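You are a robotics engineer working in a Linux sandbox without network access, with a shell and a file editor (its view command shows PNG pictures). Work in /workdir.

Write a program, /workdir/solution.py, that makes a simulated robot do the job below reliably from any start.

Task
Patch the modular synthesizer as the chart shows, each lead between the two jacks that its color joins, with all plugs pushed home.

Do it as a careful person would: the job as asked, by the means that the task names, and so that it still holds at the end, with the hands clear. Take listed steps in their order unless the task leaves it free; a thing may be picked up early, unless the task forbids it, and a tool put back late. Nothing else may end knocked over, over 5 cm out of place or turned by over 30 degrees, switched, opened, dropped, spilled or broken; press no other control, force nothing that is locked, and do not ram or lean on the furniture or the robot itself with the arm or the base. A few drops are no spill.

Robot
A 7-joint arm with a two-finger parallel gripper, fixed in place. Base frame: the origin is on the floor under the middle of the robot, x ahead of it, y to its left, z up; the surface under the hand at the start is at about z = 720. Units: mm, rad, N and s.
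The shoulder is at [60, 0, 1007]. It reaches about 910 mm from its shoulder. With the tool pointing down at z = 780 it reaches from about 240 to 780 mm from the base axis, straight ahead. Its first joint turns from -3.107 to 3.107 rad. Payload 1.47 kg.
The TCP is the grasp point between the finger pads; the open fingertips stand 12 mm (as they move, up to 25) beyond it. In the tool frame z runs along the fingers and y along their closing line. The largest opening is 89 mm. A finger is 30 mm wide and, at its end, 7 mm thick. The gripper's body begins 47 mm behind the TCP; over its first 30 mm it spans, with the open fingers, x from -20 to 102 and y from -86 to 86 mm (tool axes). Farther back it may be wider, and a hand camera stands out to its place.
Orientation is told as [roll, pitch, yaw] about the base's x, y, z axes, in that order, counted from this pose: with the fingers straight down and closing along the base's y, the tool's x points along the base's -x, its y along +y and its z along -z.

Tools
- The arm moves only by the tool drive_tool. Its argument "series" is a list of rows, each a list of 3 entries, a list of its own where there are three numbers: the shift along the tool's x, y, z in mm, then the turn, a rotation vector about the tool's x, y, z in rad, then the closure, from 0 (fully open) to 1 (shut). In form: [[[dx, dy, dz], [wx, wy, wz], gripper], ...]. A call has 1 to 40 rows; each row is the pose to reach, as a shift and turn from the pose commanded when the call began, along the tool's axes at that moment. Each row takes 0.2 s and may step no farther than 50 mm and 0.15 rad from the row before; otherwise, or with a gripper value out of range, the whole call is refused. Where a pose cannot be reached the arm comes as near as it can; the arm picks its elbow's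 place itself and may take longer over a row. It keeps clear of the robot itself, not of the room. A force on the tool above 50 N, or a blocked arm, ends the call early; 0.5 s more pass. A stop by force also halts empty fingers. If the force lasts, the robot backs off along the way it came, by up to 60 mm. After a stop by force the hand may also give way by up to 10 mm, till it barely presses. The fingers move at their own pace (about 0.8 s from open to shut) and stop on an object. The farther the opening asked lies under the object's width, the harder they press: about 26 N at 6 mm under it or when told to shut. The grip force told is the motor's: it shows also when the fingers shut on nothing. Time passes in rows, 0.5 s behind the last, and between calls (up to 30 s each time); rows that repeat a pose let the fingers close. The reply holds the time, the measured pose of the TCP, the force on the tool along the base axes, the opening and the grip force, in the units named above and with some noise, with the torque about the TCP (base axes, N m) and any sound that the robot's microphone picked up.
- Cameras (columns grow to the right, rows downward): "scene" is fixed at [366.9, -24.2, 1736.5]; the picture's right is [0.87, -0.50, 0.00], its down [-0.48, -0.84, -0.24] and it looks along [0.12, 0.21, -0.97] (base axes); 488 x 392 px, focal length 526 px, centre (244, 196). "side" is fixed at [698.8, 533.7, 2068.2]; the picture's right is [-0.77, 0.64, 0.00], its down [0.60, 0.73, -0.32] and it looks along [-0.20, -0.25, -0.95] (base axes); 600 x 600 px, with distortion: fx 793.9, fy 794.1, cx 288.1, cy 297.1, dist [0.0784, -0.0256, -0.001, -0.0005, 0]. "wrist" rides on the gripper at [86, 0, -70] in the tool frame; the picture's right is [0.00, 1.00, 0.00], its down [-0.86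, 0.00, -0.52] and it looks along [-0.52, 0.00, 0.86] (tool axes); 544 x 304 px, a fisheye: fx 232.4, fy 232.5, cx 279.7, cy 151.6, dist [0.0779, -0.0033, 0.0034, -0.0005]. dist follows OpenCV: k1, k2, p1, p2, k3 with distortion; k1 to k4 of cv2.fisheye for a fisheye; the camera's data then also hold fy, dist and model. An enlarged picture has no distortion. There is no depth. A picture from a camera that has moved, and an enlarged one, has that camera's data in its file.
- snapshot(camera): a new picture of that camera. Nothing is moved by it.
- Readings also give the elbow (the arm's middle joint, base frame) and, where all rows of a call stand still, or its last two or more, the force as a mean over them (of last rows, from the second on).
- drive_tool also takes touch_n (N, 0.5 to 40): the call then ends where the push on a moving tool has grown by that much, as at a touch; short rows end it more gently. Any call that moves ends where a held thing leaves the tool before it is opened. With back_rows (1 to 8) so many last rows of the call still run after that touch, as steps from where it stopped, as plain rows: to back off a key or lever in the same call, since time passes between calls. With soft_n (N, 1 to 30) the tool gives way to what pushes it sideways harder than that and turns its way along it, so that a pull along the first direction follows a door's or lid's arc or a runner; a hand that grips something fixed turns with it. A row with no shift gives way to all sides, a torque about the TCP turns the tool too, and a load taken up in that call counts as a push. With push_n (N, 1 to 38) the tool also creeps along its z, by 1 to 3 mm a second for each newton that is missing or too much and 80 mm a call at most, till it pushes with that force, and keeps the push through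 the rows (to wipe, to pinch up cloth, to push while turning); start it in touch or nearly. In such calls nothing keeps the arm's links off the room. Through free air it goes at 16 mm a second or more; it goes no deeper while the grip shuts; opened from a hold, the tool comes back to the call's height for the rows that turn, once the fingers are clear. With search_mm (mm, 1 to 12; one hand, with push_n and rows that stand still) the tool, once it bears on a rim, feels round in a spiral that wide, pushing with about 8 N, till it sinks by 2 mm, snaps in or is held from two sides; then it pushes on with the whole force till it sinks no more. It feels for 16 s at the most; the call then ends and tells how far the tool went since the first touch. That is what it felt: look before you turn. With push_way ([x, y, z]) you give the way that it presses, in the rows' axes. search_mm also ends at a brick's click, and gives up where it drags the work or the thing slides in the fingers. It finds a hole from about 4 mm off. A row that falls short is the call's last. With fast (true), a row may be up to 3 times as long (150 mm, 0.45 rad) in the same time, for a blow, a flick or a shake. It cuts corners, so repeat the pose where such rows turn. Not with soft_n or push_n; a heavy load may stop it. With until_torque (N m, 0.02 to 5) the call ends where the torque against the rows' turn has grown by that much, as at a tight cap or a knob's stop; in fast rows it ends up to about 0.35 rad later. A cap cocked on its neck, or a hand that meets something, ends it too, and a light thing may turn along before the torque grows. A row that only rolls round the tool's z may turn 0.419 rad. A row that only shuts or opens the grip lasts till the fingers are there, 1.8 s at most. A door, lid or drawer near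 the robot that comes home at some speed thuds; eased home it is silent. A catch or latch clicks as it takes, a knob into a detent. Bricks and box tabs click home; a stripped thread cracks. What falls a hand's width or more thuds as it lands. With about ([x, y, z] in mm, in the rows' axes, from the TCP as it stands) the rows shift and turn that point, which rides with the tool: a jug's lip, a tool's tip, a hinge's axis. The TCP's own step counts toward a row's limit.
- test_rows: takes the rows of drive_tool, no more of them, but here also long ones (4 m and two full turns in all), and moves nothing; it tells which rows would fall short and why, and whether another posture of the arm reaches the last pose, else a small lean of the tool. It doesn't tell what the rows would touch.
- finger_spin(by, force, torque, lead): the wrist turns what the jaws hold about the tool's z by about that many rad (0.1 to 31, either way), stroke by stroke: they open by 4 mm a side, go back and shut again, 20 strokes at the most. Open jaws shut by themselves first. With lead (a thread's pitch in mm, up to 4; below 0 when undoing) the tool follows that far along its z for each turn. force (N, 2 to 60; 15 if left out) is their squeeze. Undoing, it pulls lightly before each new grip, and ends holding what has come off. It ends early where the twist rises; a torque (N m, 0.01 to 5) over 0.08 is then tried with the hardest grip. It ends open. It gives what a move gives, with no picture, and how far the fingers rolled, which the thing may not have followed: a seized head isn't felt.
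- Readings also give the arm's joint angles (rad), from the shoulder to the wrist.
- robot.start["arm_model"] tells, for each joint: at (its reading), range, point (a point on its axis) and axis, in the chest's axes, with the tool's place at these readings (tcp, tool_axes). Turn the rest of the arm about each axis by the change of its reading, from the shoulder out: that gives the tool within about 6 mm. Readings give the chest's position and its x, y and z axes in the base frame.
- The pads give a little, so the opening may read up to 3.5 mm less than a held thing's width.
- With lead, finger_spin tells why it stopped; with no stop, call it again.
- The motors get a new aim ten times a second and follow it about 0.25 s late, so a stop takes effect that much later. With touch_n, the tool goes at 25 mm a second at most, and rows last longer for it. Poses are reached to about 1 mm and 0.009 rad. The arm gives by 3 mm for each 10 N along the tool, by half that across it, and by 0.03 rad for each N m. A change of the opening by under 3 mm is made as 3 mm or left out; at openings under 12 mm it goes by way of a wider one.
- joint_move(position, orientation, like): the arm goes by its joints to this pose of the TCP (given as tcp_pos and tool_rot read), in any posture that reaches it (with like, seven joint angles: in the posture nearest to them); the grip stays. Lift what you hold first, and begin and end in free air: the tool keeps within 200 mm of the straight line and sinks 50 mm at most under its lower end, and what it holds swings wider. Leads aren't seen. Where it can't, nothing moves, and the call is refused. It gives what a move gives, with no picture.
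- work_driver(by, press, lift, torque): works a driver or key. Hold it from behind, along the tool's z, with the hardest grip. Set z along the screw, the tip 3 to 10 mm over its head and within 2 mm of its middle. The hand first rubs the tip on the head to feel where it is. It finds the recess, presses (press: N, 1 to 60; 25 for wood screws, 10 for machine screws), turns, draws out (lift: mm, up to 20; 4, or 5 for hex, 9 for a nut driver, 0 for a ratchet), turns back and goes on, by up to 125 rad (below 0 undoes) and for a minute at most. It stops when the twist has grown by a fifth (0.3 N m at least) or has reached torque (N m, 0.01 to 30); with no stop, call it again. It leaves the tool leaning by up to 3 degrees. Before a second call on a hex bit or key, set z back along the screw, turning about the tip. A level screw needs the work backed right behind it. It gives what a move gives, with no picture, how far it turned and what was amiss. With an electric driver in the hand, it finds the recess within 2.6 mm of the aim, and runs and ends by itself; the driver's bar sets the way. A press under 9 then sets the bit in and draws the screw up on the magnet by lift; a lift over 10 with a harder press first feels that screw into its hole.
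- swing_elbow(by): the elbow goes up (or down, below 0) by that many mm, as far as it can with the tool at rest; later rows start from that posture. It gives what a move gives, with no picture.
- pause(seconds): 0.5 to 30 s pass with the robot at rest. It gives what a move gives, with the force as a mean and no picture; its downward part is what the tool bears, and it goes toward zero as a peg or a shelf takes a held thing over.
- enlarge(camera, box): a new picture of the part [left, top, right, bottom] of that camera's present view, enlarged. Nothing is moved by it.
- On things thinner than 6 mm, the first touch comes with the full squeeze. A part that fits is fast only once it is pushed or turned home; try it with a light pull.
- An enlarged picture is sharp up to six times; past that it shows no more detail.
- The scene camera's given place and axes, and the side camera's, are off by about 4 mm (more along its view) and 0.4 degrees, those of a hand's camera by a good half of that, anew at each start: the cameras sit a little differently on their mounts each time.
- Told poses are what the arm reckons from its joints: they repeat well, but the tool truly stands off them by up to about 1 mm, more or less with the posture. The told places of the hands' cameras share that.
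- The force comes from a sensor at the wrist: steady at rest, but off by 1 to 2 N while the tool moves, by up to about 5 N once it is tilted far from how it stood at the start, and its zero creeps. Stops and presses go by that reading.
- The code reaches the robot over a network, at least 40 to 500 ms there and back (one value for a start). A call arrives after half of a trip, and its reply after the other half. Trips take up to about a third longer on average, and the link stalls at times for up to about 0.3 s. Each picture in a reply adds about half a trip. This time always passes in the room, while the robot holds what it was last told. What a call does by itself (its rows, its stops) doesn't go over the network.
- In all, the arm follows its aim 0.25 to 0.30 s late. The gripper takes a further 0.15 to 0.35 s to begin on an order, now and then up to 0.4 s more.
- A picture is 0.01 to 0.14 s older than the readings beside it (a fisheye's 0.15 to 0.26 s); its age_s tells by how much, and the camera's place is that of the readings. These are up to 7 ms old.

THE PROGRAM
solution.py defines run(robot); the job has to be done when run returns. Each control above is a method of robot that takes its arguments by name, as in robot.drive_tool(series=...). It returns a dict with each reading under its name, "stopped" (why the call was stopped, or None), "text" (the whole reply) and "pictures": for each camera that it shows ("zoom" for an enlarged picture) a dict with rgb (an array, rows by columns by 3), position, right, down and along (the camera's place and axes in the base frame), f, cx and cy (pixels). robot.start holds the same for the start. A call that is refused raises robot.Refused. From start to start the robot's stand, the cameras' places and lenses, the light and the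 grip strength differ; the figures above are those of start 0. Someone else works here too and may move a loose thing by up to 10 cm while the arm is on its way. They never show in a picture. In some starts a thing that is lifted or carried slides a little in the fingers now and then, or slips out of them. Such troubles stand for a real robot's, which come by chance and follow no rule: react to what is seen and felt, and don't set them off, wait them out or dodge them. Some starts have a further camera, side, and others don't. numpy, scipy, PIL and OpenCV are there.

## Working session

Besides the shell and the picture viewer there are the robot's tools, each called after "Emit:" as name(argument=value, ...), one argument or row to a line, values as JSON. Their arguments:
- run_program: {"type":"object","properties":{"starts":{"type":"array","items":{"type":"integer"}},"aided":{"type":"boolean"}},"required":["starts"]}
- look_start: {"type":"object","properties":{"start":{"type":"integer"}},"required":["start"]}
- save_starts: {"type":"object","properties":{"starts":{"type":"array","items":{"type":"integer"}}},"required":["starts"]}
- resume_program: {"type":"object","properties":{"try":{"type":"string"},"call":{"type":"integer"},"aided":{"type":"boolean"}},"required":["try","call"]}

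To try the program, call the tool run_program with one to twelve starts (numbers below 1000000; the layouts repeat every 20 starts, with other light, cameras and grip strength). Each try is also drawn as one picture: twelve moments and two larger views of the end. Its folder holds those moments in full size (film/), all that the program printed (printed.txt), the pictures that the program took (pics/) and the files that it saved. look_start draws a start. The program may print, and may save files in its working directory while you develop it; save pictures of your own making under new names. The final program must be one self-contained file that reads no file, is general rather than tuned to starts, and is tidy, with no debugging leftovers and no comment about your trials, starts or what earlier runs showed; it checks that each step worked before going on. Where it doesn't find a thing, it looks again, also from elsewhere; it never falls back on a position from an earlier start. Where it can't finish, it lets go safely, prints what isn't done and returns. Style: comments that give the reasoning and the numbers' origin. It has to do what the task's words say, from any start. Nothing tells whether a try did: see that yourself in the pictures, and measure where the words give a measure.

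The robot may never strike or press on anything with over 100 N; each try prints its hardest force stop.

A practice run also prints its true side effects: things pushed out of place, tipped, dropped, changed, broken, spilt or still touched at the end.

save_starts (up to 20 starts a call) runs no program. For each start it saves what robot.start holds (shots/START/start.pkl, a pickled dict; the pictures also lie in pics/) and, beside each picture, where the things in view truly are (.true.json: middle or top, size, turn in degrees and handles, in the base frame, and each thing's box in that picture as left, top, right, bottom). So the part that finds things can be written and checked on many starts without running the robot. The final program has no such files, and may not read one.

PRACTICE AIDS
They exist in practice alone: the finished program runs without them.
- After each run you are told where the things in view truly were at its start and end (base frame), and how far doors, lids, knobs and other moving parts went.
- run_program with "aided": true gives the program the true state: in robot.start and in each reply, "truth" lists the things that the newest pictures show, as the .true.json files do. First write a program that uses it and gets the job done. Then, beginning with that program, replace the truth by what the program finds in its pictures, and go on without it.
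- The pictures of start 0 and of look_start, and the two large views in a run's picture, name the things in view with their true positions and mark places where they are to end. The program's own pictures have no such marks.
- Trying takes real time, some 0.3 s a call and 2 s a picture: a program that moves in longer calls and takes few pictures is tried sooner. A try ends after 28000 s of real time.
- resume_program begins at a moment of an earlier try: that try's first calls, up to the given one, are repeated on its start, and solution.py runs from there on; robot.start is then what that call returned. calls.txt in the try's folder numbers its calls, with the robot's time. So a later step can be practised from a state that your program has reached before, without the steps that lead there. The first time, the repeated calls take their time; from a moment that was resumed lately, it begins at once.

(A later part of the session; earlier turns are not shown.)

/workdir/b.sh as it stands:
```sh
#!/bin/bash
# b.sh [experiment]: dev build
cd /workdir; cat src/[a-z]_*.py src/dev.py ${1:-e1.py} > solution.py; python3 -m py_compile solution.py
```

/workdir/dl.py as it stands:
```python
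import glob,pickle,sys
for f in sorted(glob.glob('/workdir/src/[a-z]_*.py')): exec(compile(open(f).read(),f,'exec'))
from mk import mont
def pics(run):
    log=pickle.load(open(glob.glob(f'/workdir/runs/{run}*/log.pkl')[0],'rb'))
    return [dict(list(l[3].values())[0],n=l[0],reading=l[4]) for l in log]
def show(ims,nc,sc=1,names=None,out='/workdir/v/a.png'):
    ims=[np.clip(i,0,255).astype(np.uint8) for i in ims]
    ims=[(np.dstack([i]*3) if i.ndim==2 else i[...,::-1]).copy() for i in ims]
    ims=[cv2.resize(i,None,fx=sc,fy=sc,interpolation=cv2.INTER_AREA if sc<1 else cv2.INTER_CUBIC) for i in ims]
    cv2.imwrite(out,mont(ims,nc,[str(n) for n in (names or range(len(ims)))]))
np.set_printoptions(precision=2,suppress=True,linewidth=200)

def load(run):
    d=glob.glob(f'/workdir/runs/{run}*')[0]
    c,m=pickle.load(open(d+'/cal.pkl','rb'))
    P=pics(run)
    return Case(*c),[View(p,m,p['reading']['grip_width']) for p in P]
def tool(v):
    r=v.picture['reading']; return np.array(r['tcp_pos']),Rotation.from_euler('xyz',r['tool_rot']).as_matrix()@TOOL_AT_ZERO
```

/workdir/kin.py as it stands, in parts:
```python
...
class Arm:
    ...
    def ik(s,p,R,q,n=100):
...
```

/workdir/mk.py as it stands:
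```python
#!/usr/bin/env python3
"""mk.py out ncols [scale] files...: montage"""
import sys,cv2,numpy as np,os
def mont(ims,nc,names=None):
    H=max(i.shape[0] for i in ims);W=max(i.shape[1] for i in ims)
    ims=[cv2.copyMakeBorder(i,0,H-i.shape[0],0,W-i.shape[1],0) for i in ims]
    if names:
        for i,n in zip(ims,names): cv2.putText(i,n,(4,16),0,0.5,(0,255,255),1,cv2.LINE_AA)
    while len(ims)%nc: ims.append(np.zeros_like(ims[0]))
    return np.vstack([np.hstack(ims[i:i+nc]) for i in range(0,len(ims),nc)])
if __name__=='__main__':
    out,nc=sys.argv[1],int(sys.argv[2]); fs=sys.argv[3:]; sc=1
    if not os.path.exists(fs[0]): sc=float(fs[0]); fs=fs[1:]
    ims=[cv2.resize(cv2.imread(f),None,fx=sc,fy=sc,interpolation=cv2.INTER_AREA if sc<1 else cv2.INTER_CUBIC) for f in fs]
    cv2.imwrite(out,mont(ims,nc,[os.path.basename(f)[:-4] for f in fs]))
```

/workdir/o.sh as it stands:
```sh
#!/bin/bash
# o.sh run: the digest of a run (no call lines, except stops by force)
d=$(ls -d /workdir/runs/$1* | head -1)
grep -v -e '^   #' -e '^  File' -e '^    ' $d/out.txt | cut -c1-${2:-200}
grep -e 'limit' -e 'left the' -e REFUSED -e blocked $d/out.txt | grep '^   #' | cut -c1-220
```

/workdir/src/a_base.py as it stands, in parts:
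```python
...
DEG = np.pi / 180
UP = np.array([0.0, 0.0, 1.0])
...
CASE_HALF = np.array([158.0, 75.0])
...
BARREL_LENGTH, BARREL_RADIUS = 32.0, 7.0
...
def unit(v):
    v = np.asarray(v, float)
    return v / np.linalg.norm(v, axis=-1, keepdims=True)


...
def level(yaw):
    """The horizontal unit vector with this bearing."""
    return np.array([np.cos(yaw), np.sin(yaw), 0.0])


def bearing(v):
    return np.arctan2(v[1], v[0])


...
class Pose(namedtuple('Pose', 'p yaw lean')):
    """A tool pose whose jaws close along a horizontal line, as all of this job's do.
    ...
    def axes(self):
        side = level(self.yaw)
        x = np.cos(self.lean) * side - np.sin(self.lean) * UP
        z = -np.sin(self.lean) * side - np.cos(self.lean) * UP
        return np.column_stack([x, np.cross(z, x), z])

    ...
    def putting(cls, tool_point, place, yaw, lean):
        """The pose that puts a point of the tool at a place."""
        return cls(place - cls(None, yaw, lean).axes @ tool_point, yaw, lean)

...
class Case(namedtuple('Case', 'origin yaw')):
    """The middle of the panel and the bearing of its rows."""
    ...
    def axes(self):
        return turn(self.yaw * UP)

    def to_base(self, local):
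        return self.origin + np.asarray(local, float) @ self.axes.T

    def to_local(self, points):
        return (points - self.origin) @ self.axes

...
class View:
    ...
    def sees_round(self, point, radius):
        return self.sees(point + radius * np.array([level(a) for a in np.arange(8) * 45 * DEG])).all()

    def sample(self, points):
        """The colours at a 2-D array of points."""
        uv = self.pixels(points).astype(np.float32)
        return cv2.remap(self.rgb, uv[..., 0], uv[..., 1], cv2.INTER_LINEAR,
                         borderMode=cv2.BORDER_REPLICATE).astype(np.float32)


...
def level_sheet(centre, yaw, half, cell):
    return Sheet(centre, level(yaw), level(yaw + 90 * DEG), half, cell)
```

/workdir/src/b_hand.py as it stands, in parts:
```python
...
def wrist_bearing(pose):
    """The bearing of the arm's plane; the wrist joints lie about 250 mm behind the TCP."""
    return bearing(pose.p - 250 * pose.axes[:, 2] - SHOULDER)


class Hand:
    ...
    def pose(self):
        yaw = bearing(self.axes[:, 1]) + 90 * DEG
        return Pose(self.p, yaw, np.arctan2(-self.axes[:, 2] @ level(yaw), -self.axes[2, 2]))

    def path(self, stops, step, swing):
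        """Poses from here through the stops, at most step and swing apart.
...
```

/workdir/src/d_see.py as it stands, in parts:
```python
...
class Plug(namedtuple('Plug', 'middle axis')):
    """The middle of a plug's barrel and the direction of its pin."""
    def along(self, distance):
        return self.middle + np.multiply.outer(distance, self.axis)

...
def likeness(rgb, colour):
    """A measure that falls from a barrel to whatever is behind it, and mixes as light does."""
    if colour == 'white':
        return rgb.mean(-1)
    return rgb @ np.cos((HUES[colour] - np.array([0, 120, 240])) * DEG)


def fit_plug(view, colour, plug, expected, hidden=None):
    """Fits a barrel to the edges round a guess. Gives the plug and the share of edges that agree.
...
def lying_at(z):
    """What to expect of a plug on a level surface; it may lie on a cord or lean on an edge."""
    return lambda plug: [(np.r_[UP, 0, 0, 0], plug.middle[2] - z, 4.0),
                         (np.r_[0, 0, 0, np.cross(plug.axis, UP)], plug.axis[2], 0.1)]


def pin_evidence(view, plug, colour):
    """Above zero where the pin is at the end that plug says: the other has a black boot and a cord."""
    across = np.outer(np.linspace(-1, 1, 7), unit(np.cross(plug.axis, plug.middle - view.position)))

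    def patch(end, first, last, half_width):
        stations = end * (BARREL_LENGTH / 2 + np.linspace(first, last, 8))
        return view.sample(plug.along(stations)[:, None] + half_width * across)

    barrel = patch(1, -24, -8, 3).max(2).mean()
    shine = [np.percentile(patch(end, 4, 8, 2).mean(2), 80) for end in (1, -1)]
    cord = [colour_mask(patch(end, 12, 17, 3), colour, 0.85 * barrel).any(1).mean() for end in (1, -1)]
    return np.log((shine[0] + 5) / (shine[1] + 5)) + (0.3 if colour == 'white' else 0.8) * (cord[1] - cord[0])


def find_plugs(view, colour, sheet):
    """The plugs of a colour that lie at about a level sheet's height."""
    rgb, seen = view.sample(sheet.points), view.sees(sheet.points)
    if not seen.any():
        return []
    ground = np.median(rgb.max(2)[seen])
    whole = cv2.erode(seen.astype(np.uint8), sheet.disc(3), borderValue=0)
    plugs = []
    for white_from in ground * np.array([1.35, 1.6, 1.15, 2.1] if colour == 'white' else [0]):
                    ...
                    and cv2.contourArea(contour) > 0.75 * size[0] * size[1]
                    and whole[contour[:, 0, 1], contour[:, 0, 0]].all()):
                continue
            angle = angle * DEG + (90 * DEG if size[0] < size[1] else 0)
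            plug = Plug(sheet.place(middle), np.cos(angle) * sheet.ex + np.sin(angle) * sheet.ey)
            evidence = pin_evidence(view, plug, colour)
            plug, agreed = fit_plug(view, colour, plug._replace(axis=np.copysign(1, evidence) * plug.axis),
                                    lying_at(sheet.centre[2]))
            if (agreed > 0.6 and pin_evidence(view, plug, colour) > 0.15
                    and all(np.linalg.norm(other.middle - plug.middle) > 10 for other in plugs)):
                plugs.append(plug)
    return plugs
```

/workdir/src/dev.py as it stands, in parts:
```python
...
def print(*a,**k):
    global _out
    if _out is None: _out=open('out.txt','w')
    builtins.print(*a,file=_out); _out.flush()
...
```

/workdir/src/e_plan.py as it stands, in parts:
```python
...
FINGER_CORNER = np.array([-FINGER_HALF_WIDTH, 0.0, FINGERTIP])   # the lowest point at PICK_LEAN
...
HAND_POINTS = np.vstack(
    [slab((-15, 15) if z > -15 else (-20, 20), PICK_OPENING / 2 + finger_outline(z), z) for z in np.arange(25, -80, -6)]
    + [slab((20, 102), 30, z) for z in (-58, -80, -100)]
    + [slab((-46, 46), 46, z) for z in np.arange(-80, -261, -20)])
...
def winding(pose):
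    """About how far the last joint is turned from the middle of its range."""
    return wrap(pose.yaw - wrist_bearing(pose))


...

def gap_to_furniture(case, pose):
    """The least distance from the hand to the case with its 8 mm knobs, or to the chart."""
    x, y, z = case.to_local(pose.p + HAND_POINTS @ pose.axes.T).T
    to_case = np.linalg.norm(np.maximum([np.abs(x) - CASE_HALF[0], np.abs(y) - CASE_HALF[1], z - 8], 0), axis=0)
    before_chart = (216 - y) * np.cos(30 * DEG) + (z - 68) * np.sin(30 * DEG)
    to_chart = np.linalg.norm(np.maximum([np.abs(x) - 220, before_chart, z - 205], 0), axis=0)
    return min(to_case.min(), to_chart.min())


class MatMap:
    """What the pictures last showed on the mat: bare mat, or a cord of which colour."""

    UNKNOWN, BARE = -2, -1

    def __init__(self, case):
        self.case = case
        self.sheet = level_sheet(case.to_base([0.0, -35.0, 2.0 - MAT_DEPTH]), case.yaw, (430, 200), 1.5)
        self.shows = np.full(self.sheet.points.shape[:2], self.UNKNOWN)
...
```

View /workdir/v/a.png

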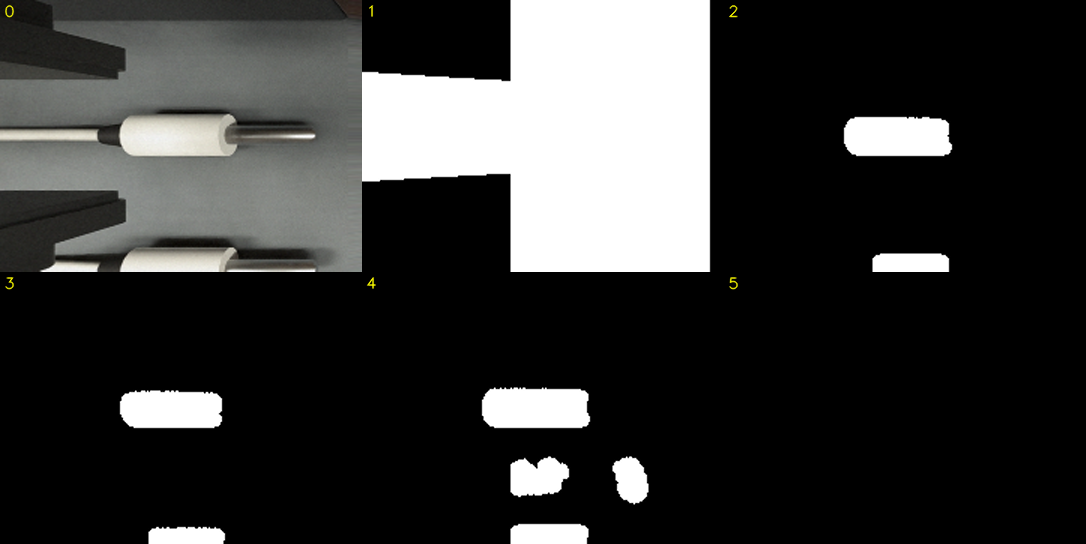

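```bash
cd /workdir && python3 - <<'E'
import re
s=open('src/d_see.py').read()
a=s.index('def pin_evidence'); b=s.index('def find_plugs')
s=s[:a]+'''def pin_evidence(view, plug, colour):
    """Above zero where the pin is at the end that plug says: the other has a black boot and a cord."""
    across = unit(np.cross(plug.axis, view.position - plug.middle))
    near = np.cross(across, plug.axis)

    def patch(end, first, last, radius, half_width):
        """The side that faces the camera, from first to last beyond an end of the barrel."""
        centres = plug.along(end * (BARREL_LENGTH / 2 + np.linspace(first, last, 8))) + radius * near
        return view.sample(centres[:, None] + np.outer(np.linspace(-half_width, half_width, 13), across))

    barrel = likeness(patch(1, -24, -8, 6.5, 3), colour).mean()
    shine, cord = [], []
    for end in (1, -1):
        shine.append(np.sort(patch(end, 3, 8.5, 3.2, 2.2).mean((1, 2)))[:4].mean())
        # A cord has the barrel's colour over 3 mm of its width; a pin's glint is narrower.
        cord.append(np.clip(np.sort(likeness(patch(end, 12, 17, 2, 3), colour))[:, -6].mean() / barrel, 0, 1))
    return np.log((shine[0] + 5) / (shine[1] + 5)) + 1.5 * (cord[1] - cord[0])


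'''+s[b:]
open('src/d_see.py','w').write(s)
E
cat > t1.py <<'E'
from dl import *
import os
T={'red':[(-353,-110),(-308,-110)],'green':[(-257,-110),(-212,-110)],'blue':[(212,-110),(257,-110)],'yellow':[(308,-110),(353,-110)],'white':[(-94,-114),(-94,-159)]}
for d in sorted(glob.glob('runs/*')):
    if not os.path.exists(d+'/cal.pkl'): continue
    case,V=load(d[5:8])
    for i,v in enumerate(V[:11]):
        out=[]
        for c in T:
            for xy in T[c]:
                pl=Plug(case.to_base([*xy,-43]),case.axes@([-1,0,0] if c=='white' else [0,-1,0]))
                if not v.sees_round(pl.middle,30): continue
                pl,ag=fit_plug(v,c,pl,lying_at(737))
                if ag>0.6: out.append(f'{c[0]}{pin_evidence(v,pl,c):.2f}')
        if out: print(d,i,*out)
E
python3 t1.py
```

```text
runs/016_start0 6 r2.53 r2.56 g2.57 g2.59
runs/016_start0 7 b2.48 b2.54 y2.82 y2.79
runs/016_start0 8 w1.56 w1.48
runs/016_start0 9 g2.60 w1.40 w1.41
runs/017_start0 6 r2.49 r2.49 g2.59 g2.49
runs/017_start0 7 b2.51 b2.55 y2.81 y2.82
runs/017_start0 8 w1.51 w1.47
runs/017_start0 9 g2.60 w1.39 w1.34
runs/018_start0 6 r2.53 r2.54 g2.56 g2.50
runs/018_start0 7 b2.49 b2.55 y2.84 y2.79
runs/018_start0 8 w1.54 w1.45
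runs/018_start0 9 g2.61 w1.36 w1.41
```

```bash
cd /workdir && sed -i 's/pin_evidence(view, plug, colour) > 0.15/pin_evidence(view, plug, colour) > 0.4/' src/d_see.py && cat > t1.py <<'E'
from dl import *
case,V=load('018')
v=V[-1]
for p in find_plugs(v,'white',level_sheet(case.to_base([-94,-113,-42]),case.yaw+np.pi,(60,45),0.5)): print(case.to_local(p.middle),p.axis@case.axes,pin_evidence(v,p,'white'))
E
python3 t1.py; ./b.sh
```

```text
[ -93.83 -112.79  -42.5 ] [-1.    0.    0.01] 1.0539082
```

Emit:
run_program(
  starts=[0],
)

```text
start 0: the program ran to its end; ended at 51 s after 39 calls; force stops 0; side effects: none; picture: runs/019_start0/film.png
truly, at the start (base frame, mm): red patch lead middle [268.0, 522.0, 732.0]; red patch plug middle [154.0, 441.0, 737.0], turned -45.0 degrees; red patch plug middle [186.0, 409.0, 737.0], turned -45.0 degrees; yellow patch lead middle [734.0, 56.0, 732.0]; yellow patch plug middle [621.0, -26.0, 737.0], turned -45.0 degrees; yellow patch plug middle [653.0, -58.0, 737.0], turned -45.0 degrees; green patch lead middle [335.0, 455.0, 732.0]; green patch plug middle [222.0, 374.0, 737.0], turned -45.0 degrees; green patch plug middle [254.0, 342.0, 737.0], turned -45.0 degrees; blue patch lead middle [667.0, 123.0, 732.0]; blue patch plug middle [554.0, 41.0, 737.0], turned -45.0 degrees; blue patch plug middle [586.0, 10.0, 737.0], turned -45.0 degrees; white patch lead middle [415.0, 156.0, 732.0]; white patch plug middle [302.0, 237.0, 737.0], turned -145.0 degrees; white patch plug middle [334.0, 269.0, 737.0], turned 62.0 degrees; modular synthesizer case middle [488.0, 276.0, 759.0], turned -45.0 degrees
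truly, at the end (base frame, mm): red patch lead middle [268.0, 522.0, 732.0]; red patch plug middle [154.0, 441.0, 737.0], turned -45.0 degrees; red patch plug middle [186.0, 409.0, 737.0], turned -45.0 degrees; yellow patch lead middle [734.0, 56.0, 732.0]; yellow patch plug middle [621.0, -26.0, 737.0], turned -45.0 degrees; yellow patch plug middle [653.0, -58.0, 737.0], turned -45.0 degrees; green patch lead middle [335.0, 455.0, 732.0]; green patch plug middle [222.0, 374.0, 737.0], turned -45.0 degrees; green patch plug middle [254.0, 342.0, 737.0], turned -45.0 degrees; blue patch lead middle [667.0, 123.0, 732.0]; blue patch plug middle [554.0, 41.0, 737.0], turned -45.0 degrees; blue patch plug middle [586.0, 10.0, 737.0], turned -45.0 degrees; white patch lead middle [415.0, 156.0, 732.0]; white patch plug middle [302.0, 237.0, 737.0], turned -145.0 degrees; white patch plug middle [334.0, 269.0, 737.0], turned 62.0 degrees; modular job board middle [467.0, 255.0, 725.0], turned -45.0 degrees
lug, lambda p: upright_grasp(p, bearing(p.axis) + flip))
    ~~~~~~~~~~^^^^^^^^^^^^^^^^^^^^^^^^^^^^^^^^^^^^^^^^^^^^^^^^^^^^^^^^^^^^^^^^^^
  File "solution.py", line 876, in grasp
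    raise Trouble(f'the {colour} plug lies too near the case')
<run_path>.Trouble: the white plug lies too near the case
```

```bash
cd /workdir && cat > t1.py <<'E'
from dl import *
case,V=load('019')
ims=[]
for i in (2,0):
    s=level_sheet(case.origin,case.yaw,(170,90),0.33)
    ims.append(V[i].sample(s.points)[::-1])
show(ims,1,1)
E
python3 t1.py
```

```text
(no output)
```

View /workdir/v/a.png

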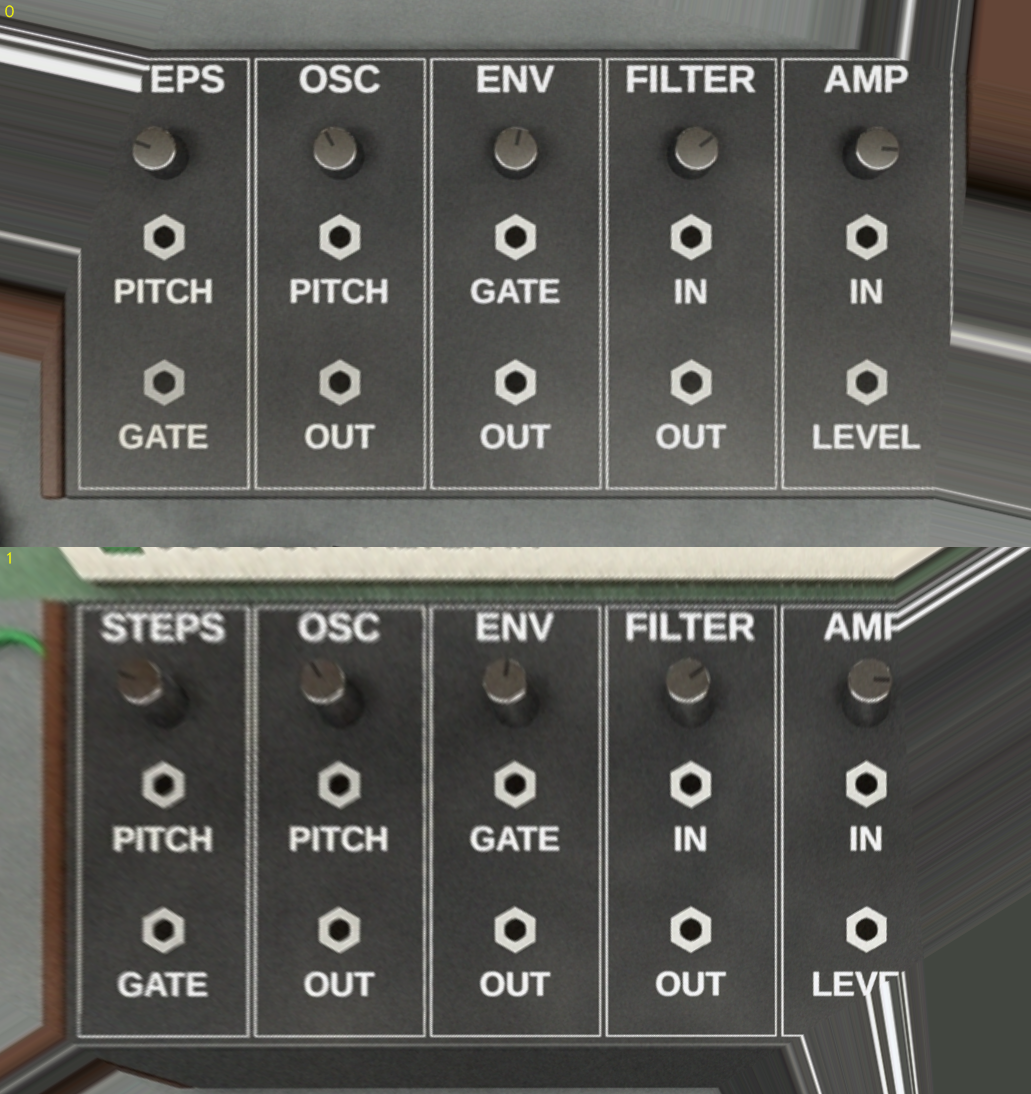

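```bash
cd /workdir && python3 - <<'E'
s=open('src/e_plan.py').read()
a=s.index('def gap_to_furniture'); b=s.index('class MatMap')
s=s[:a]+'''def gap_to_furniture(case, pose):
    """The least distance from the hand to the case, to its row of knobs or to the chart."""
    x, y, z = case.to_local(pose.p + HAND_POINTS @ pose.axes.T).T
    before_chart = (216 - y) * np.cos(30 * DEG) + (z - 68) * np.sin(30 * DEG)
    outside = ([np.abs(x) - CASE_HALF[0], np.abs(y) - CASE_HALF[1], z],
               [np.abs(x) - 125, np.abs(y - 38) - 9, z - 10],
               [np.abs(x) - 220, before_chart, z - 205])
    return np.linalg.norm(np.maximum(outside, 0), axis=1).min()


'''+s[b:]
open('src/e_plan.py','w').write(s)
E
./b.sh
```

```text
(no output)
```

Emit:
run_program(
  starts=[0],
)

```text
start 0: the program ran to its end; ended at 227 s after 157 calls; force stops 0; side effects: none; picture: runs/020_start0/film.png
truly, at the start (base frame, mm): red patch lead middle [268.0, 522.0, 732.0]; red patch plug middle [154.0, 441.0, 737.0], turned -45.0 degrees; red patch plug middle [186.0, 409.0, 737.0], turned -45.0 degrees; yellow patch lead middle [734.0, 56.0, 732.0]; yellow patch plug middle [621.0, -26.0, 737.0], turned -45.0 degrees; yellow patch plug middle [653.0, -58.0, 737.0], turned -45.0 degrees; green patch lead middle [335.0, 455.0, 732.0]; green patch plug middle [222.0, 374.0, 737.0], turned -45.0 degrees; green patch plug middle [254.0, 342.0, 737.0], turned -45.0 degrees; blue patch lead middle [667.0, 123.0, 732.0]; blue patch plug middle [554.0, 41.0, 737.0], turned -45.0 degrees; blue patch plug middle [586.0, 10.0, 737.0], turned -45.0 degrees; white patch lead middle [415.0, 156.0, 732.0]; white patch plug middle [302.0, 237.0, 737.0], turned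 -145.0 degrees; white patch plug middle [334.0, 269.0, 737.0], turned 62.0 degrees; modular synthesizer case middle [488.0, 276.0, 759.0], turned -45.0 degrees
truly, at the end (base frame, mm): red patch lead middle [268.0, 522.0, 732.0]; red patch plug middle [154.0, 441.0, 737.0], turned -45.0 degrees; red patch plug middle [186.0, 409.0, 737.0], turned -45.0 degrees; yellow patch lead middle [734.0, 55.0, 732.0]; yellow patch plug middle [621.0, -26.0, 737.0], turned -45.0 degrees; yellow patch plug middle [653.0, -58.0, 737.0], turned -45.0 degrees; green patch lead middle [335.0, 455.0, 732.0]; green patch plug middle [222.0, 374.0, 737.0], turned -45.0 degrees; green patch plug middle [254.0, 342.0, 737.0], turned -45.0 degrees; blue patch lead middle [667.0, 123.0, 732.0]; blue patch plug middle [554.0, 41.0, 737.0], turned -45.0 degrees; blue patch plug middle [586.0, 10.0, 737.0], turned -45.0 degrees; white patch lead middle [585.0, 155.0, 795.0]; white patch plug middle [481.0, 88.0, 737.0], turned 82.0 degrees; white patch plug middle [504.0, 209.0, 786.0], turned 31.0 degrees; modular synthesizer case middle [488.0, 276.0, 759.0], turned -45.0 degrees
56, in run
    try: body(spy)
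         ~~~~^^^^^
  File "solution.py", line 1067, in body
    job.plug_one(colour)
    ~~~~~~~~~~~~^^^^^^^^
  File "solution.py", line 1018, in plug_one
    raise Trouble(f'the {colour} plug would not lie right')
<run_path>.Trouble: the white plug would not lie right
```

```bash
cd /workdir; ./o.sh 020 170 | grep -v ^loose
```

```text
case Case(origin=array([487.56, 275.55, 781.46]), yaw=np.float64(-0.7862955691628074)) [ 2.22  2.19 -4.79  0.   -0.    0.  ] 0.16094170546626124
===== white (3, 0)
stage [  -3. -130.  -43.] 150
close [ -94.  -113.   -42.6] 179.9 0.1
ground -1.4
close [ -11.8 -128.1  -45.7] 115.5 4.8
ground -1.1
held Plug(middle=array([-7.99, -0.  , 25.14]), axis=array([ 0.5 , -0.  ,  0.87])) yaw -165
nut True 3 [0.01 0.24 0.32]
tip [ 0.5 -0.6 -2.7]
tip [ 2.1 -0.8 -2.5]
tip [ 1.9  1.1 -3.3]
tip [-0.7  1.1 -1.3]
tip [-2.  -0.5 -1.1]
tip [-0.9 -1.4 -1.2]
tip [ 1.1 -2.  -2. ]
tip [ 4.2 -0.1 -2.6]
tip [ 4.1  0.7 -9.2]
push 22 3.3 snap
===== white (4, 1)
stage [  12. -160.  -43.] -180
close [ -86.  -170.4  -43.8] -148.5 2.0
ground -1.5
stage [  57. -160.  -43.] -180
close [   8.5 -151.3  -44.1] -164.8 2.9
ground -1.5
stage [ 139. -130.  -43.] -180
close [  52.1 -158.5  -43.7] -151.3 1.9
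ground -1.6
Traceback (most recent call last):
<run_path>.Trouble: the white plug would not lie right
```

```bash
cd /workdir && grep -e pic -e ^loose -e ===== -e stage runs/020*/out.txt | cut -c1-200 | sed 's/r(-3.*b(2[^)]*) //' | tail -42 | tr '\n' ';' ; cat > t1.py <<'E'
from dl import *
case,V=load('020')
print(len(V))
idx=[9,10,11,12,13,14,15,16,17,18,23,24,25,26,27,28,29,30]
show([V[i].rgb for i in idx if i<len(V)],6,0.55,idx)
E
python3 t1.py
```

```text
   #19 enlarge pic4 look;   #23 enlarge pic5 look;   #26 enlarge pic6 look;loose r(-307,-110,-46;-90) r(-352,-110,-47;-90) g(-211,-109,-47;-89) g(-256,-109,-46;-90) w(-92,-112,-45;-179);   #29 enlarge pic7 look;loose w(-92,-112,-45;-179);   #32 enlarge pic8 look;loose w(-96,-112,-50;-180) w(-97,-15;   #35 enlarge pic9 look;loose w(-93,-113,-44;180) w(-93,-158;===== white (3, 0);stage [  -3. -130.  -43.] 150;   #39 enlarge pic10 close_look;   #51 enlarge pic11 look;loose w(-12,-128,-40;116) w(-93,-181;   #54 enlarge pic12 close_look;   #60 enlarge pic13 insert;   #63 enlarge pic14 insert;   #65 enlarge pic15 insert;   #68 enlarge pic16 insert;   #72 enlarge pic17 insert;   #76 enlarge pic18 insert;   #80 enlarge pic19 insert;   #84 enlarge pic20 insert;   #88 enlarge pic21 insert;   #92 enlarge pic22 insert;   #96 enlarge pic23 insert;   #109 enlarge pic24 look;loose w(-86,-170,-42;-149);===== white (4, 1);stage [  12. -160.  -43.] -180;   #113 enlarge pic25 close_look;   #125 enlarge pic26 look;loose w(8,-151,-41;-165);stage [  57. -160.  -43.] -180;   #129 enlarge pic27 close_look;   #141 enlarge pic28 look;loose w(52,-158,-42;-151);stage [ 139. -130.  -43.] -180;   #145 enlarge pic29 close_look;   #157 enlarge pic30 look;loose w(136,-131,-42;-143);31
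```

View /workdir/v/a.png

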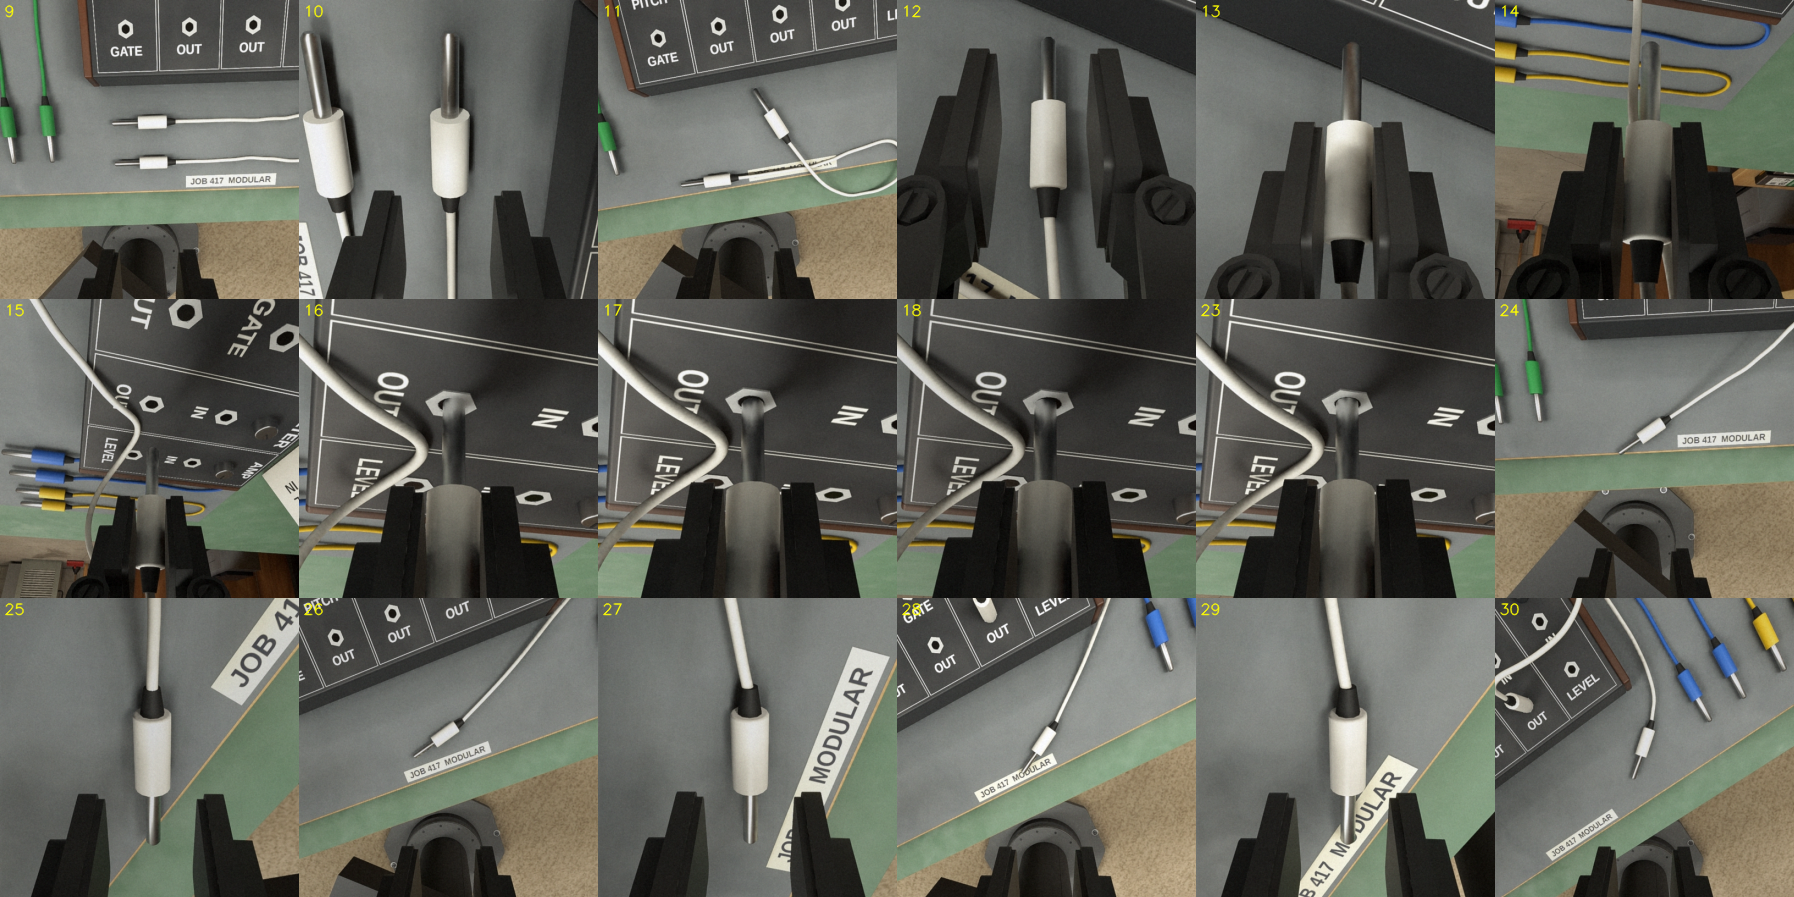

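```bash
cd /workdir && cat kin.py; echo ------; cat reach.py | head -60; python3 - <<'E'
import pickle
s=pickle.load(open('shots/0/start.pkl','rb'))
print(s['arm_model'])
E
```

```text
import numpy as np,pickle
from scipy.spatial.transform import Rotation as Rot
R0=np.diag([-1.,1,-1])
def rv(v): return Rot.from_rotvec(v).as_matrix()
class Arm:
    def __init__(s,st):
        m=st['arm_model']; s.q0=np.array(m['at']); s.lim=np.array(m['range'])
        c=np.array(st['chest position']); s.P=np.array(m['point'])+c; s.A=np.array(m['axis']); s.A/=np.linalg.norm(s.A,axis=1)[:,None]
        s.p=np.array(m['tcp'])+c; s.R=Rot.from_matrix(np.array(m['tool_axes']).T).as_matrix()
    def fk(s,q):
        R=np.eye(3);t=np.zeros(3);P=[];A=[]
        Ms=Rot.from_rotvec(s.A*(q-s.q0)[:,None]).as_matrix()
        for i in range(7):
            P.append(R@s.P[i]+t);A.append(R@s.A[i])
            t=R@(s.P[i]-Ms[i]@s.P[i])+t; R=R@Ms[i]
        return R@s.p+t,R@s.R,np.array(P),np.array(A)
    def ik(s,p,R,q,n=100):
        q=np.array(q,float)
        for k in range(n):
            a,B,P,A=s.fk(q)
            e=np.r_[(p-a)/300,Rot.from_matrix(R@B.T).as_rotvec()]
            if np.linalg.norm(e)<1e-3: return q,True
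            J=np.vstack([np.cross(A,a-P).T/300,A.T])
            d=J.T@np.linalg.solve(J@J.T+0.003*np.eye(6),e)
            d*=min(1,0.3/np.abs(d).max())
            q=np.clip(q+d,s.lim[:,0]+.03,s.lim[:,1]-.03)
        return q,False
if __name__=='__main__':
    st=pickle.load(open('shots/0/start.pkl','rb')); A=Arm(st)
    p,R,P,Ax=A.fk(np.zeros(7)); print(np.round(p,1),np.round(R,3),np.round(P,1),np.round(Ax,3),sep='\n')
    for q in ([0.202, 0.363, -0.134, 1.99, 0.065, 0.796, 2.384],[-0.89, 0.389, 1.508, 2.215, -0.48, 0.958, -3.025]): print(A.fk(np.array(q))[0])
------
from kin import *
from lib0 import frame,X,Y,Z
st=pickle.load(open('shots/0/start.pkl','rb')); A=Arm(st)
rng=np.random.default_rng(0)
def solve(p,R,n=6):
    out=[]
    az=np.arctan2(p[1],p[0]-60)
    for k in range(n):
        q=np.array([az,0.3,0,1.7,0,1.0,0])+rng.normal(size=7)*np.array([.3,.3,.4,.3,.7,.7,1.5])*(k>0)
        q,ok=A.ik(p,R,q,60)
        if ok: return q
    return None
for C in ([488,276],[523,452],[559,276],[453,311],[417,417]):
    C=np.r_[C,0.]
    print('case',C)
    for name,x,y,a in (('r',-353,-115,-Y),('g',-212,-115,-Y),('b',212,-115,-Y),('y',353,-115,-Y),('w',-100,-114,-X)):
        res=[]
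        for phi in (30,45,60,75,90,-90,-75,-60):
            th=np.radians(abs(phi)); z=np.cos(th)*a-np.sin(th)*Z; R=frame(z,np.sign(phi)*a)
            p=C+x*X+y*Y+737*Z-19*z
            res.append(f"{phi}:{'ok' if solve(p,R) is not None else '--'}")
        print('  ',name,*res)
    for x,y in ((-120,-42),(0,-42),(120,2)):
        for el in (0,15,30):
            e=np.radians(el); z=np.cos(e)*Y-np.sin(e)*Z; R=frame(z,Z); p=C+x*X+y*Y+795*Z-19*z
            q=solve(p,R); print('   jack',x,y,el,None if q is None else np.round(q,2))
{'at': [0.75259, 0.03665, 0.0288, 1.69576, -0.00087, 1.41058, -2.36265], 'range': [[-3.05433, 3.05433], [-2.02458, 2.05949], [-3.05433, 3.05433], [-0.05236, 3.15905], [-3.05433, 3.05433], [-1.65806, 3.10669], [-3.05433, 3.05433]], 'point': [[60.0, 0.0, 0.0], [60.0, 0.0, 0.0], [67.8, 7.3, 292.8], [105.1, 44.3, 290.9], [353.9, 291.1, 312.3], [353.9, 291.1, 312.3], [407.8, 344.6, 215.2]], 'axis': [[0.0, 0.0, 1.0], [-0.6836, 0.7299, 0.0], [0.0268, 0.0251, 0.9993], [-0.7043, 0.7099, 0.0011], [0.7006, 0.6952, -0.1608], [-0.7044, 0.7099, 0.0003], [-0.0011, -0.0007, -1.0]], 'slides': [False, False, False, False, False, False, False], 'tcp': [407.6, 344.5, 65.4], 'tool_axes': [[-1.0, -0.0025, 0.0011], [-0.0025, 1.0, -0.0007], [-0.0011, -0.0007, -1.0]]}
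```

View /workdir/runs/020_start0/film.png

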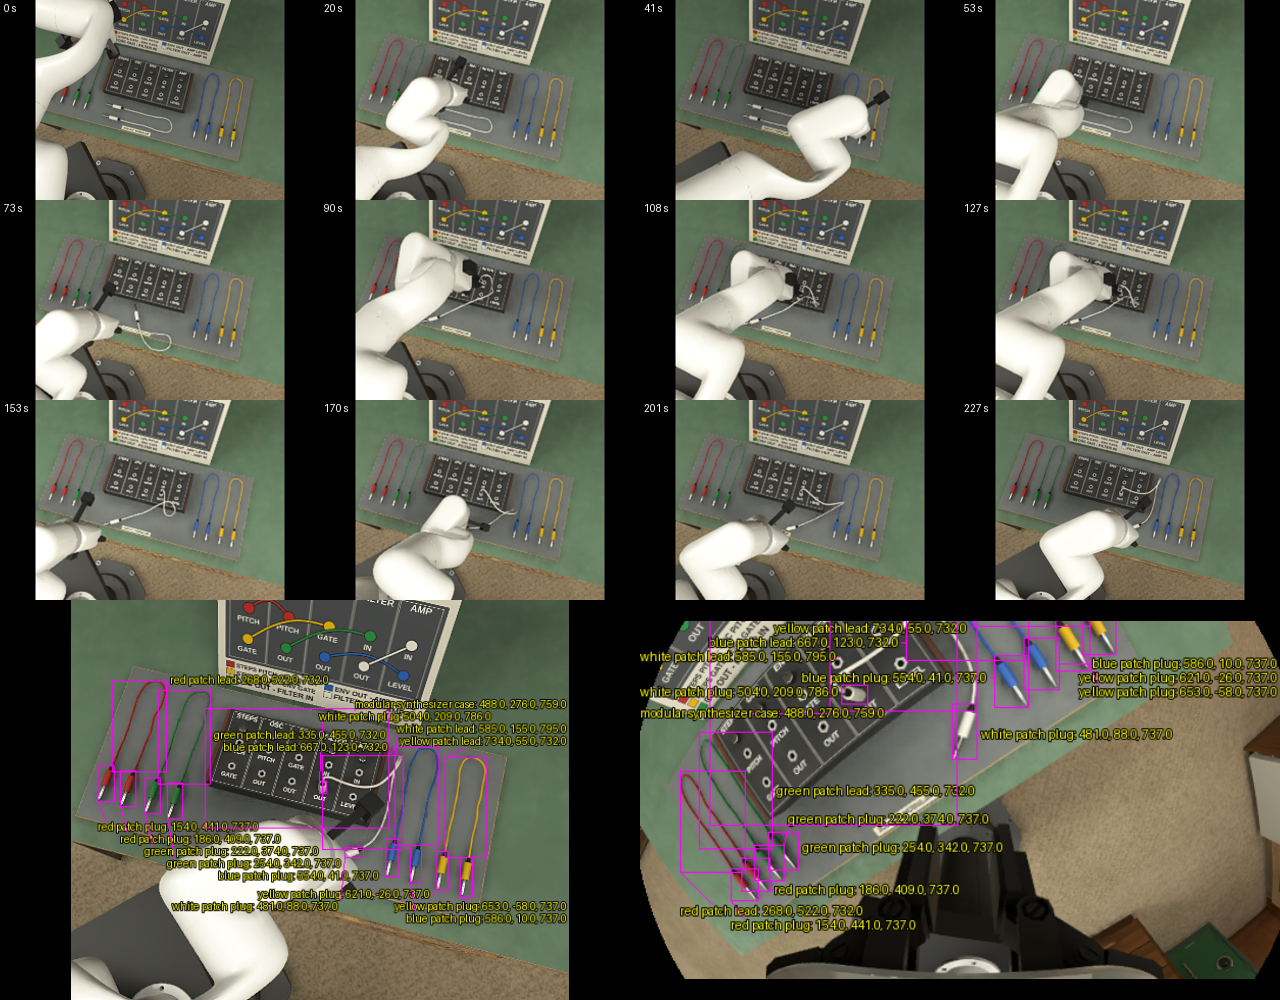

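```bash
cd /workdir && cat > t2.py <<'E'
from kin import *
from dl import *
st=pickle.load(open('shots/0/start.pkl','rb')); A=Arm(st)
rng=np.random.default_rng(0)
def solve(pose,n=4):
    p,R=pose.p,pose.axes
    az=wrist_bearing(pose)
    for k in range(n):
        q=np.array([az,0.3,0,1.7,0,1.0,-np.clip(winding(pose),-3,3)])+rng.normal(size=7)*np.array([.3,.3,.4,.3,.7,.7,.7])*(k>0)
        q,ok=A.ik(p,R,q,60)
        if ok: return q
    return None
for C in ([488,276],[417,417],[523,452],[453,311],[559,276],[523,382]):
    case=Case(np.r_[C,780.],-45*DEG)
    print('case',C)
    for name,x,y,a in (('r',-353,-110,-90),('r',-308,-110,-90),('g',-212,-110,-90),('b',212,-110,-90),('y',353,-110,-90),('w',-94,-114,180),('w',-94,-159,180),('mid',0,-160,-90)):
        res=[]
        pl=Plug(case.to_base([x,y,-43]),level(case.yaw+a*DEG))
        for lean in (-60,-50,-45,-35,-25):
            g=Pose.putting(FINGER_CORNER, pl.along(-4) - 7 * UP, bearing(pl.axis), lean*DEG)
            q=solve(g)
            res.append(f"{lean}:{'ok' if q is not None else '--'}/{gap_to_furniture(case,g):3.0f}")
        print('  ',name,x,*res,'wind',round(winding(g)/DEG))
E
python3 t2.py
```

```text
case [488, 276]
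   r -353 -60:ok/101 -50:ok/128 -45:ok/138 -35:ok/139 -25:ok/139 wind 154
   r -308 -60:ok/ 66 -50:ok/ 93 -45:ok/ 94 -35:ok/ 94 -25:ok/ 94 wind 158
   g -212 -60:ok/  0 -50:ok/  0 -45:ok/  0 -35:ok/  5 -25:ok/  9 wind 168
   b 212 -60:--/  0 -50:ok/  0 -45:ok/  0 -35:ok/  5 -25:ok/  9 wind -147
   y 353 -60:--/101 -50:--/128 -45:--/138 -35:ok/139 -25:ok/139 wind -137
   w -94 -60:ok/  0 -50:ok/  0 -45:ok/  0 -35:ok/  0 -25:ok/  2 wind 107
   w -94 -60:ok/ 27 -50:ok/ 27 -45:ok/ 27 -35:ok/ 28 -25:ok/ 30 wind 110
   mid 0 -60:ok/  0 -50:ok/  0 -45:ok/  2 -35:ok/ 18 -25:ok/ 33 wind -166
case [417, 417]
   r -353 -60:--/101 -50:--/128 -45:--/138 -35:ok/139 -25:ok/139 wind 144
   r -308 -60:--/ 66 -50:--/ 94 -45:--/ 93 -35:ok/ 94 -25:ok/ 94 wind 147
   g -212 -60:--/  0 -50:ok/  0 -45:ok/  0 -35:ok/  5 -25:ok/  9 wind 155
   b 212 -60:--/  0 -50:ok/  0 -45:ok/  0 -35:ok/  5 -25:ok/  9 wind -163
   y 353 -60:--/101 -50:--/128 -45:ok/138 -35:ok/139 -25:ok/139 wind -150
   w -94 -60:ok/  0 -50:ok/  0 -45:ok/  0 -35:ok/  0 -25:ok/  2 wind 86
   w -94 -60:ok/ 27 -50:ok/ 27 -45:ok/ 28 -35:ok/ 28 -25:ok/ 30 wind 86
   mid 0 -60:ok/  0 -50:ok/  0 -45:ok/  2 -35:ok/ 18 -25:ok/ 33 wind 175
case [523, 452]
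   r -353 -60:--/101 -50:--/128 -45:--/138 -35:--/139 -25:--/139 wind 152
   r -308 -60:--/ 66 -50:--/ 94 -45:--/ 93 -35:--/ 94 -25:ok/ 94 wind 155
   g -212 -60:--/  0 -50:--/  0 -45:--/  0 -35:--/  5 -25:ok/  9 wind 162
   b 212 -60:--/  0 -50:--/  0 -45:--/  0 -35:--/  5 -25:ok/  9 wind -161
   y 353 -60:--/101 -50:--/128 -45:--/138 -35:--/139 -25:--/139 wind -151
   w -94 -60:ok/  0 -50:ok/  0 -45:ok/  0 -35:ok/  0 -25:ok/  2 wind 92
   w -94 -60:ok/ 27 -50:ok/ 27 -45:ok/ 27 -35:ok/ 28 -25:ok/ 30 wind 92
   mid 0 -60:--/  0 -50:--/  0 -45:ok/  2 -35:ok/ 18 -25:ok/ 33 wind -179
case [453, 311]
   r -353 -60:ok/101 -50:ok/128 -45:ok/138 -35:ok/139 -25:ok/139 wind 149
   r -308 -60:ok/ 66 -50:ok/ 94 -45:ok/ 94 -35:ok/ 94 -25:ok/ 94 wind 153
   g -212 -60:ok/  0 -50:ok/  0 -45:ok/  0 -35:ok/  5 -25:ok/  9 wind 163
   b 212 -60:ok/  0 -50:ok/  0 -45:ok/  0 -35:ok/  5 -25:ok/  9 wind -151
   y 353 -60:--/101 -50:--/128 -45:ok/138 -35:ok/139 -25:ok/139 wind -140
   w -94 -60:ok/  0 -50:ok/  0 -45:ok/  0 -35:ok/  0 -25:ok/  2 wind 100
   w -94 -60:ok/ 27 -50:ok/ 27 -45:ok/ 27 -35:ok/ 28 -25:ok/ 30 wind 102
   mid 0 -60:ok/  0 -50:ok/  0 -45:ok/  2 -35:--/ 18 -25:ok/ 33 wind -173
case [559, 276]
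   r -353 -60:--/101 -50:ok/128 -45:ok/138 -35:ok/139 -25:ok/139 wind 160
   r -308 -60:--/ 66 -50:ok/ 93 -45:ok/ 94 -35:ok/ 94 -25:ok/ 94 wind 165
   g -212 -60:ok/  0 -50:ok/  0 -45:ok/  0 -35:ok/  5 -25:ok/  9 wind 174
   b 212 -60:--/  0 -50:--/  0 -45:--/  0 -35:ok/  5 -25:ok/  9 wind -146
   y 353 -60:--/101 -50:--/128 -45:--/138 -35:--/139 -25:--/139 wind -137
   w -94 -60:ok/  0 -50:ok/  0 -45:ok/  0 -35:ok/  0 -25:ok/  2 wind 111
   w -94 -60:ok/ 27 -50:ok/ 27 -45:ok/ 27 -35:ok/ 28 -25:ok/ 30 wind 114
   mid 0 -60:ok/  0 -50:ok/  0 -45:ok/  2 -35:ok/ 18 -25:ok/ 33 wind -162
case [523, 382]
   r -353 -60:--/101 -50:--/128 -45:--/138 -35:ok/139 -25:ok/139 wind 154
   r -308 -60:--/ 66 -50:--/ 94 -45:--/ 93 -35:ok/ 94 -25:ok/ 94 wind 157
   g -212 -60:--/  0 -50:--/  0 -45:ok/  0 -35:ok/  5 -25:ok/  9 wind 165
   b 212 -60:--/  0 -50:--/  0 -45:--/  0 -35:ok/  5 -25:ok/  9 wind -156
   y 353 -60:--/101 -50:--/128 -45:--/138 -35:--/139 -25:--/139 wind -145
   w -94 -60:ok/  0 -50:ok/  0 -45:ok/  0 -35:ok/  0 -25:ok/  2 wind 98
   w -94 -60:ok/ 27 -50:ok/ 27 -45:ok/ 27 -35:ok/ 28 -25:ok/ 30 wind 99
   mid 0 -60:ok/  0 -50:ok/  0 -45:ok/  2 -35:ok/ 18 -25:ok/ 33 wind -174
```

```bash
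cd /workdir && grep -e touch_n -e push_n -e ^tip runs/020*/out.txt | cut -c1-200 | sed 's/q=\[[^]]*\]//' | sed -n 3,26p; python3 - <<'E'
from dl import *
case,V=load('020')
show([V[i].rgb[60:300,150:400] for i in (16,18,20,23)]+[V[10].rgb[20:260,150:400]],5,1.4)
E
```

```text
   #56 shift n=12 {'touch_n': 2.5} t=80.8 p=[  -3.6 -144.5  -25.7] F=[ 0.5  0.5 -0.7] w=24.3   stopped in row 10: the force on the tool changed by as much as was 
   #67 shift n=30 {'touch_n': 3.5} t=96.0 p=[ 38.5 -40.5  61.4] F=[ 0.3  0.4 -1. ] w=14.1   stopped in row 10: the force on the tool changed by as much as was ask
tip [ 0.5 -0.6 -2.7]
   #71 shift n=30 {'touch_n': 3.5} t=100.6 p=[ 36.9 -40.6  61.6] F=[ 0.5  0.  -1.1] w=14.1   stopped in row 10: the force on the tool changed by as much as was as
tip [ 2.1 -0.8 -2.5]
   #75 shift n=30 {'touch_n': 3.5} t=105.5 p=[ 37.7 -42.6  60.8] F=[ 0.3  0.8 -0.7] w=14.1   stopped in row 11: the force on the tool changed by as much as was as
tip [ 1.9  1.1 -3.3]
   #79 shift n=30 {'touch_n': 3.5} t=109.8 p=[ 40.1 -41.8  62.8] F=[ 0.3  0.5 -1.1] w=14.1   stopped in row 8: the force on the tool changed by as much as was ask
tip [-0.7  1.1 -1.3]
   #83 shift n=30 {'touch_n': 3.5} t=114.2 p=[ 40.9 -40.2  63. ] F=[ 0.4  0.3 -0.6] w=14.1   stopped in row 9: the force on the tool changed by as much as was ask
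tip [-2.  -0.5 -1.1]
   #87 shift n=30 {'touch_n': 3.5} t=118.3 p=[ 39.6 -38.9  62.9] F=[-0.1  0.9 -0.5] w=14.1   stopped in row 8: the force on the tool changed by as much as was ask
tip [-0.9 -1.4 -1.2]
   #91 shift n=30 {'touch_n': 3.5} t=122.8 p=[ 37.6 -39.3  62.1] F=[ 0.6  0.2 -0.9] w=14.1   stopped in row 9: the force on the tool changed by as much as was ask
tip [ 1.1 -2.  -2. ]
   #95 shift n=30 {'touch_n': 3.5} t=127.4 p=[ 35.2 -42.1  61.5] F=[ 0.8  0.  -1. ] w=14.1   stopped in row 10: the force on the tool changed by as much as was as
tip [ 4.2 -0.1 -2.6]
   #99 shift n=30 {'touch_n': 3.5} t=133.1 p=[ 35.  -42.8  54.8] F=[ 1.2  1.5 -0.7] w=14.1   stopped in row 16: the force on the tool changed by as much as was as
tip [ 4.1  0.7 -9.2]
   #103 shift n=16 {'push_n': 22, 'soft_n': 1} t=142.1 p=[ 55.5 -36.4  60.3] F=[-1.9 -0.2 15.1] w=6.8  snap 
   #104 shift n=9 {'push_n': 2, 'soft_n': 1} t=144.5 p=[ 54.8 -37.1  60.6] F=[2.3 1.5 4.5] w=6.8   
   #115 shift n=12 {'touch_n': 2.5} t=161.2 p=[ -86.5 -169.5  -26.5] F=[ 1.1  0.1 -0.6] w=24.7   stopped in row 11: the force on the tool changed by as much as wa
   #119 shift n=11 {'touch_n': 2.5} t=169.4 p=[  11.2 -159.1  -25.5] F=[ 0.4  0.4 -0.6] w=13.7   stopped in row 10: the force on the tool changed by as much as wa
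   #131 shift n=12 {'touch_n': 2.5} t=185.6 p=[   9.2 -151.1  -26.5] F=[ 0.7  0.  -0.8] w=24.3   stopped in row 11: the force on the tool changed by as much as wa
```

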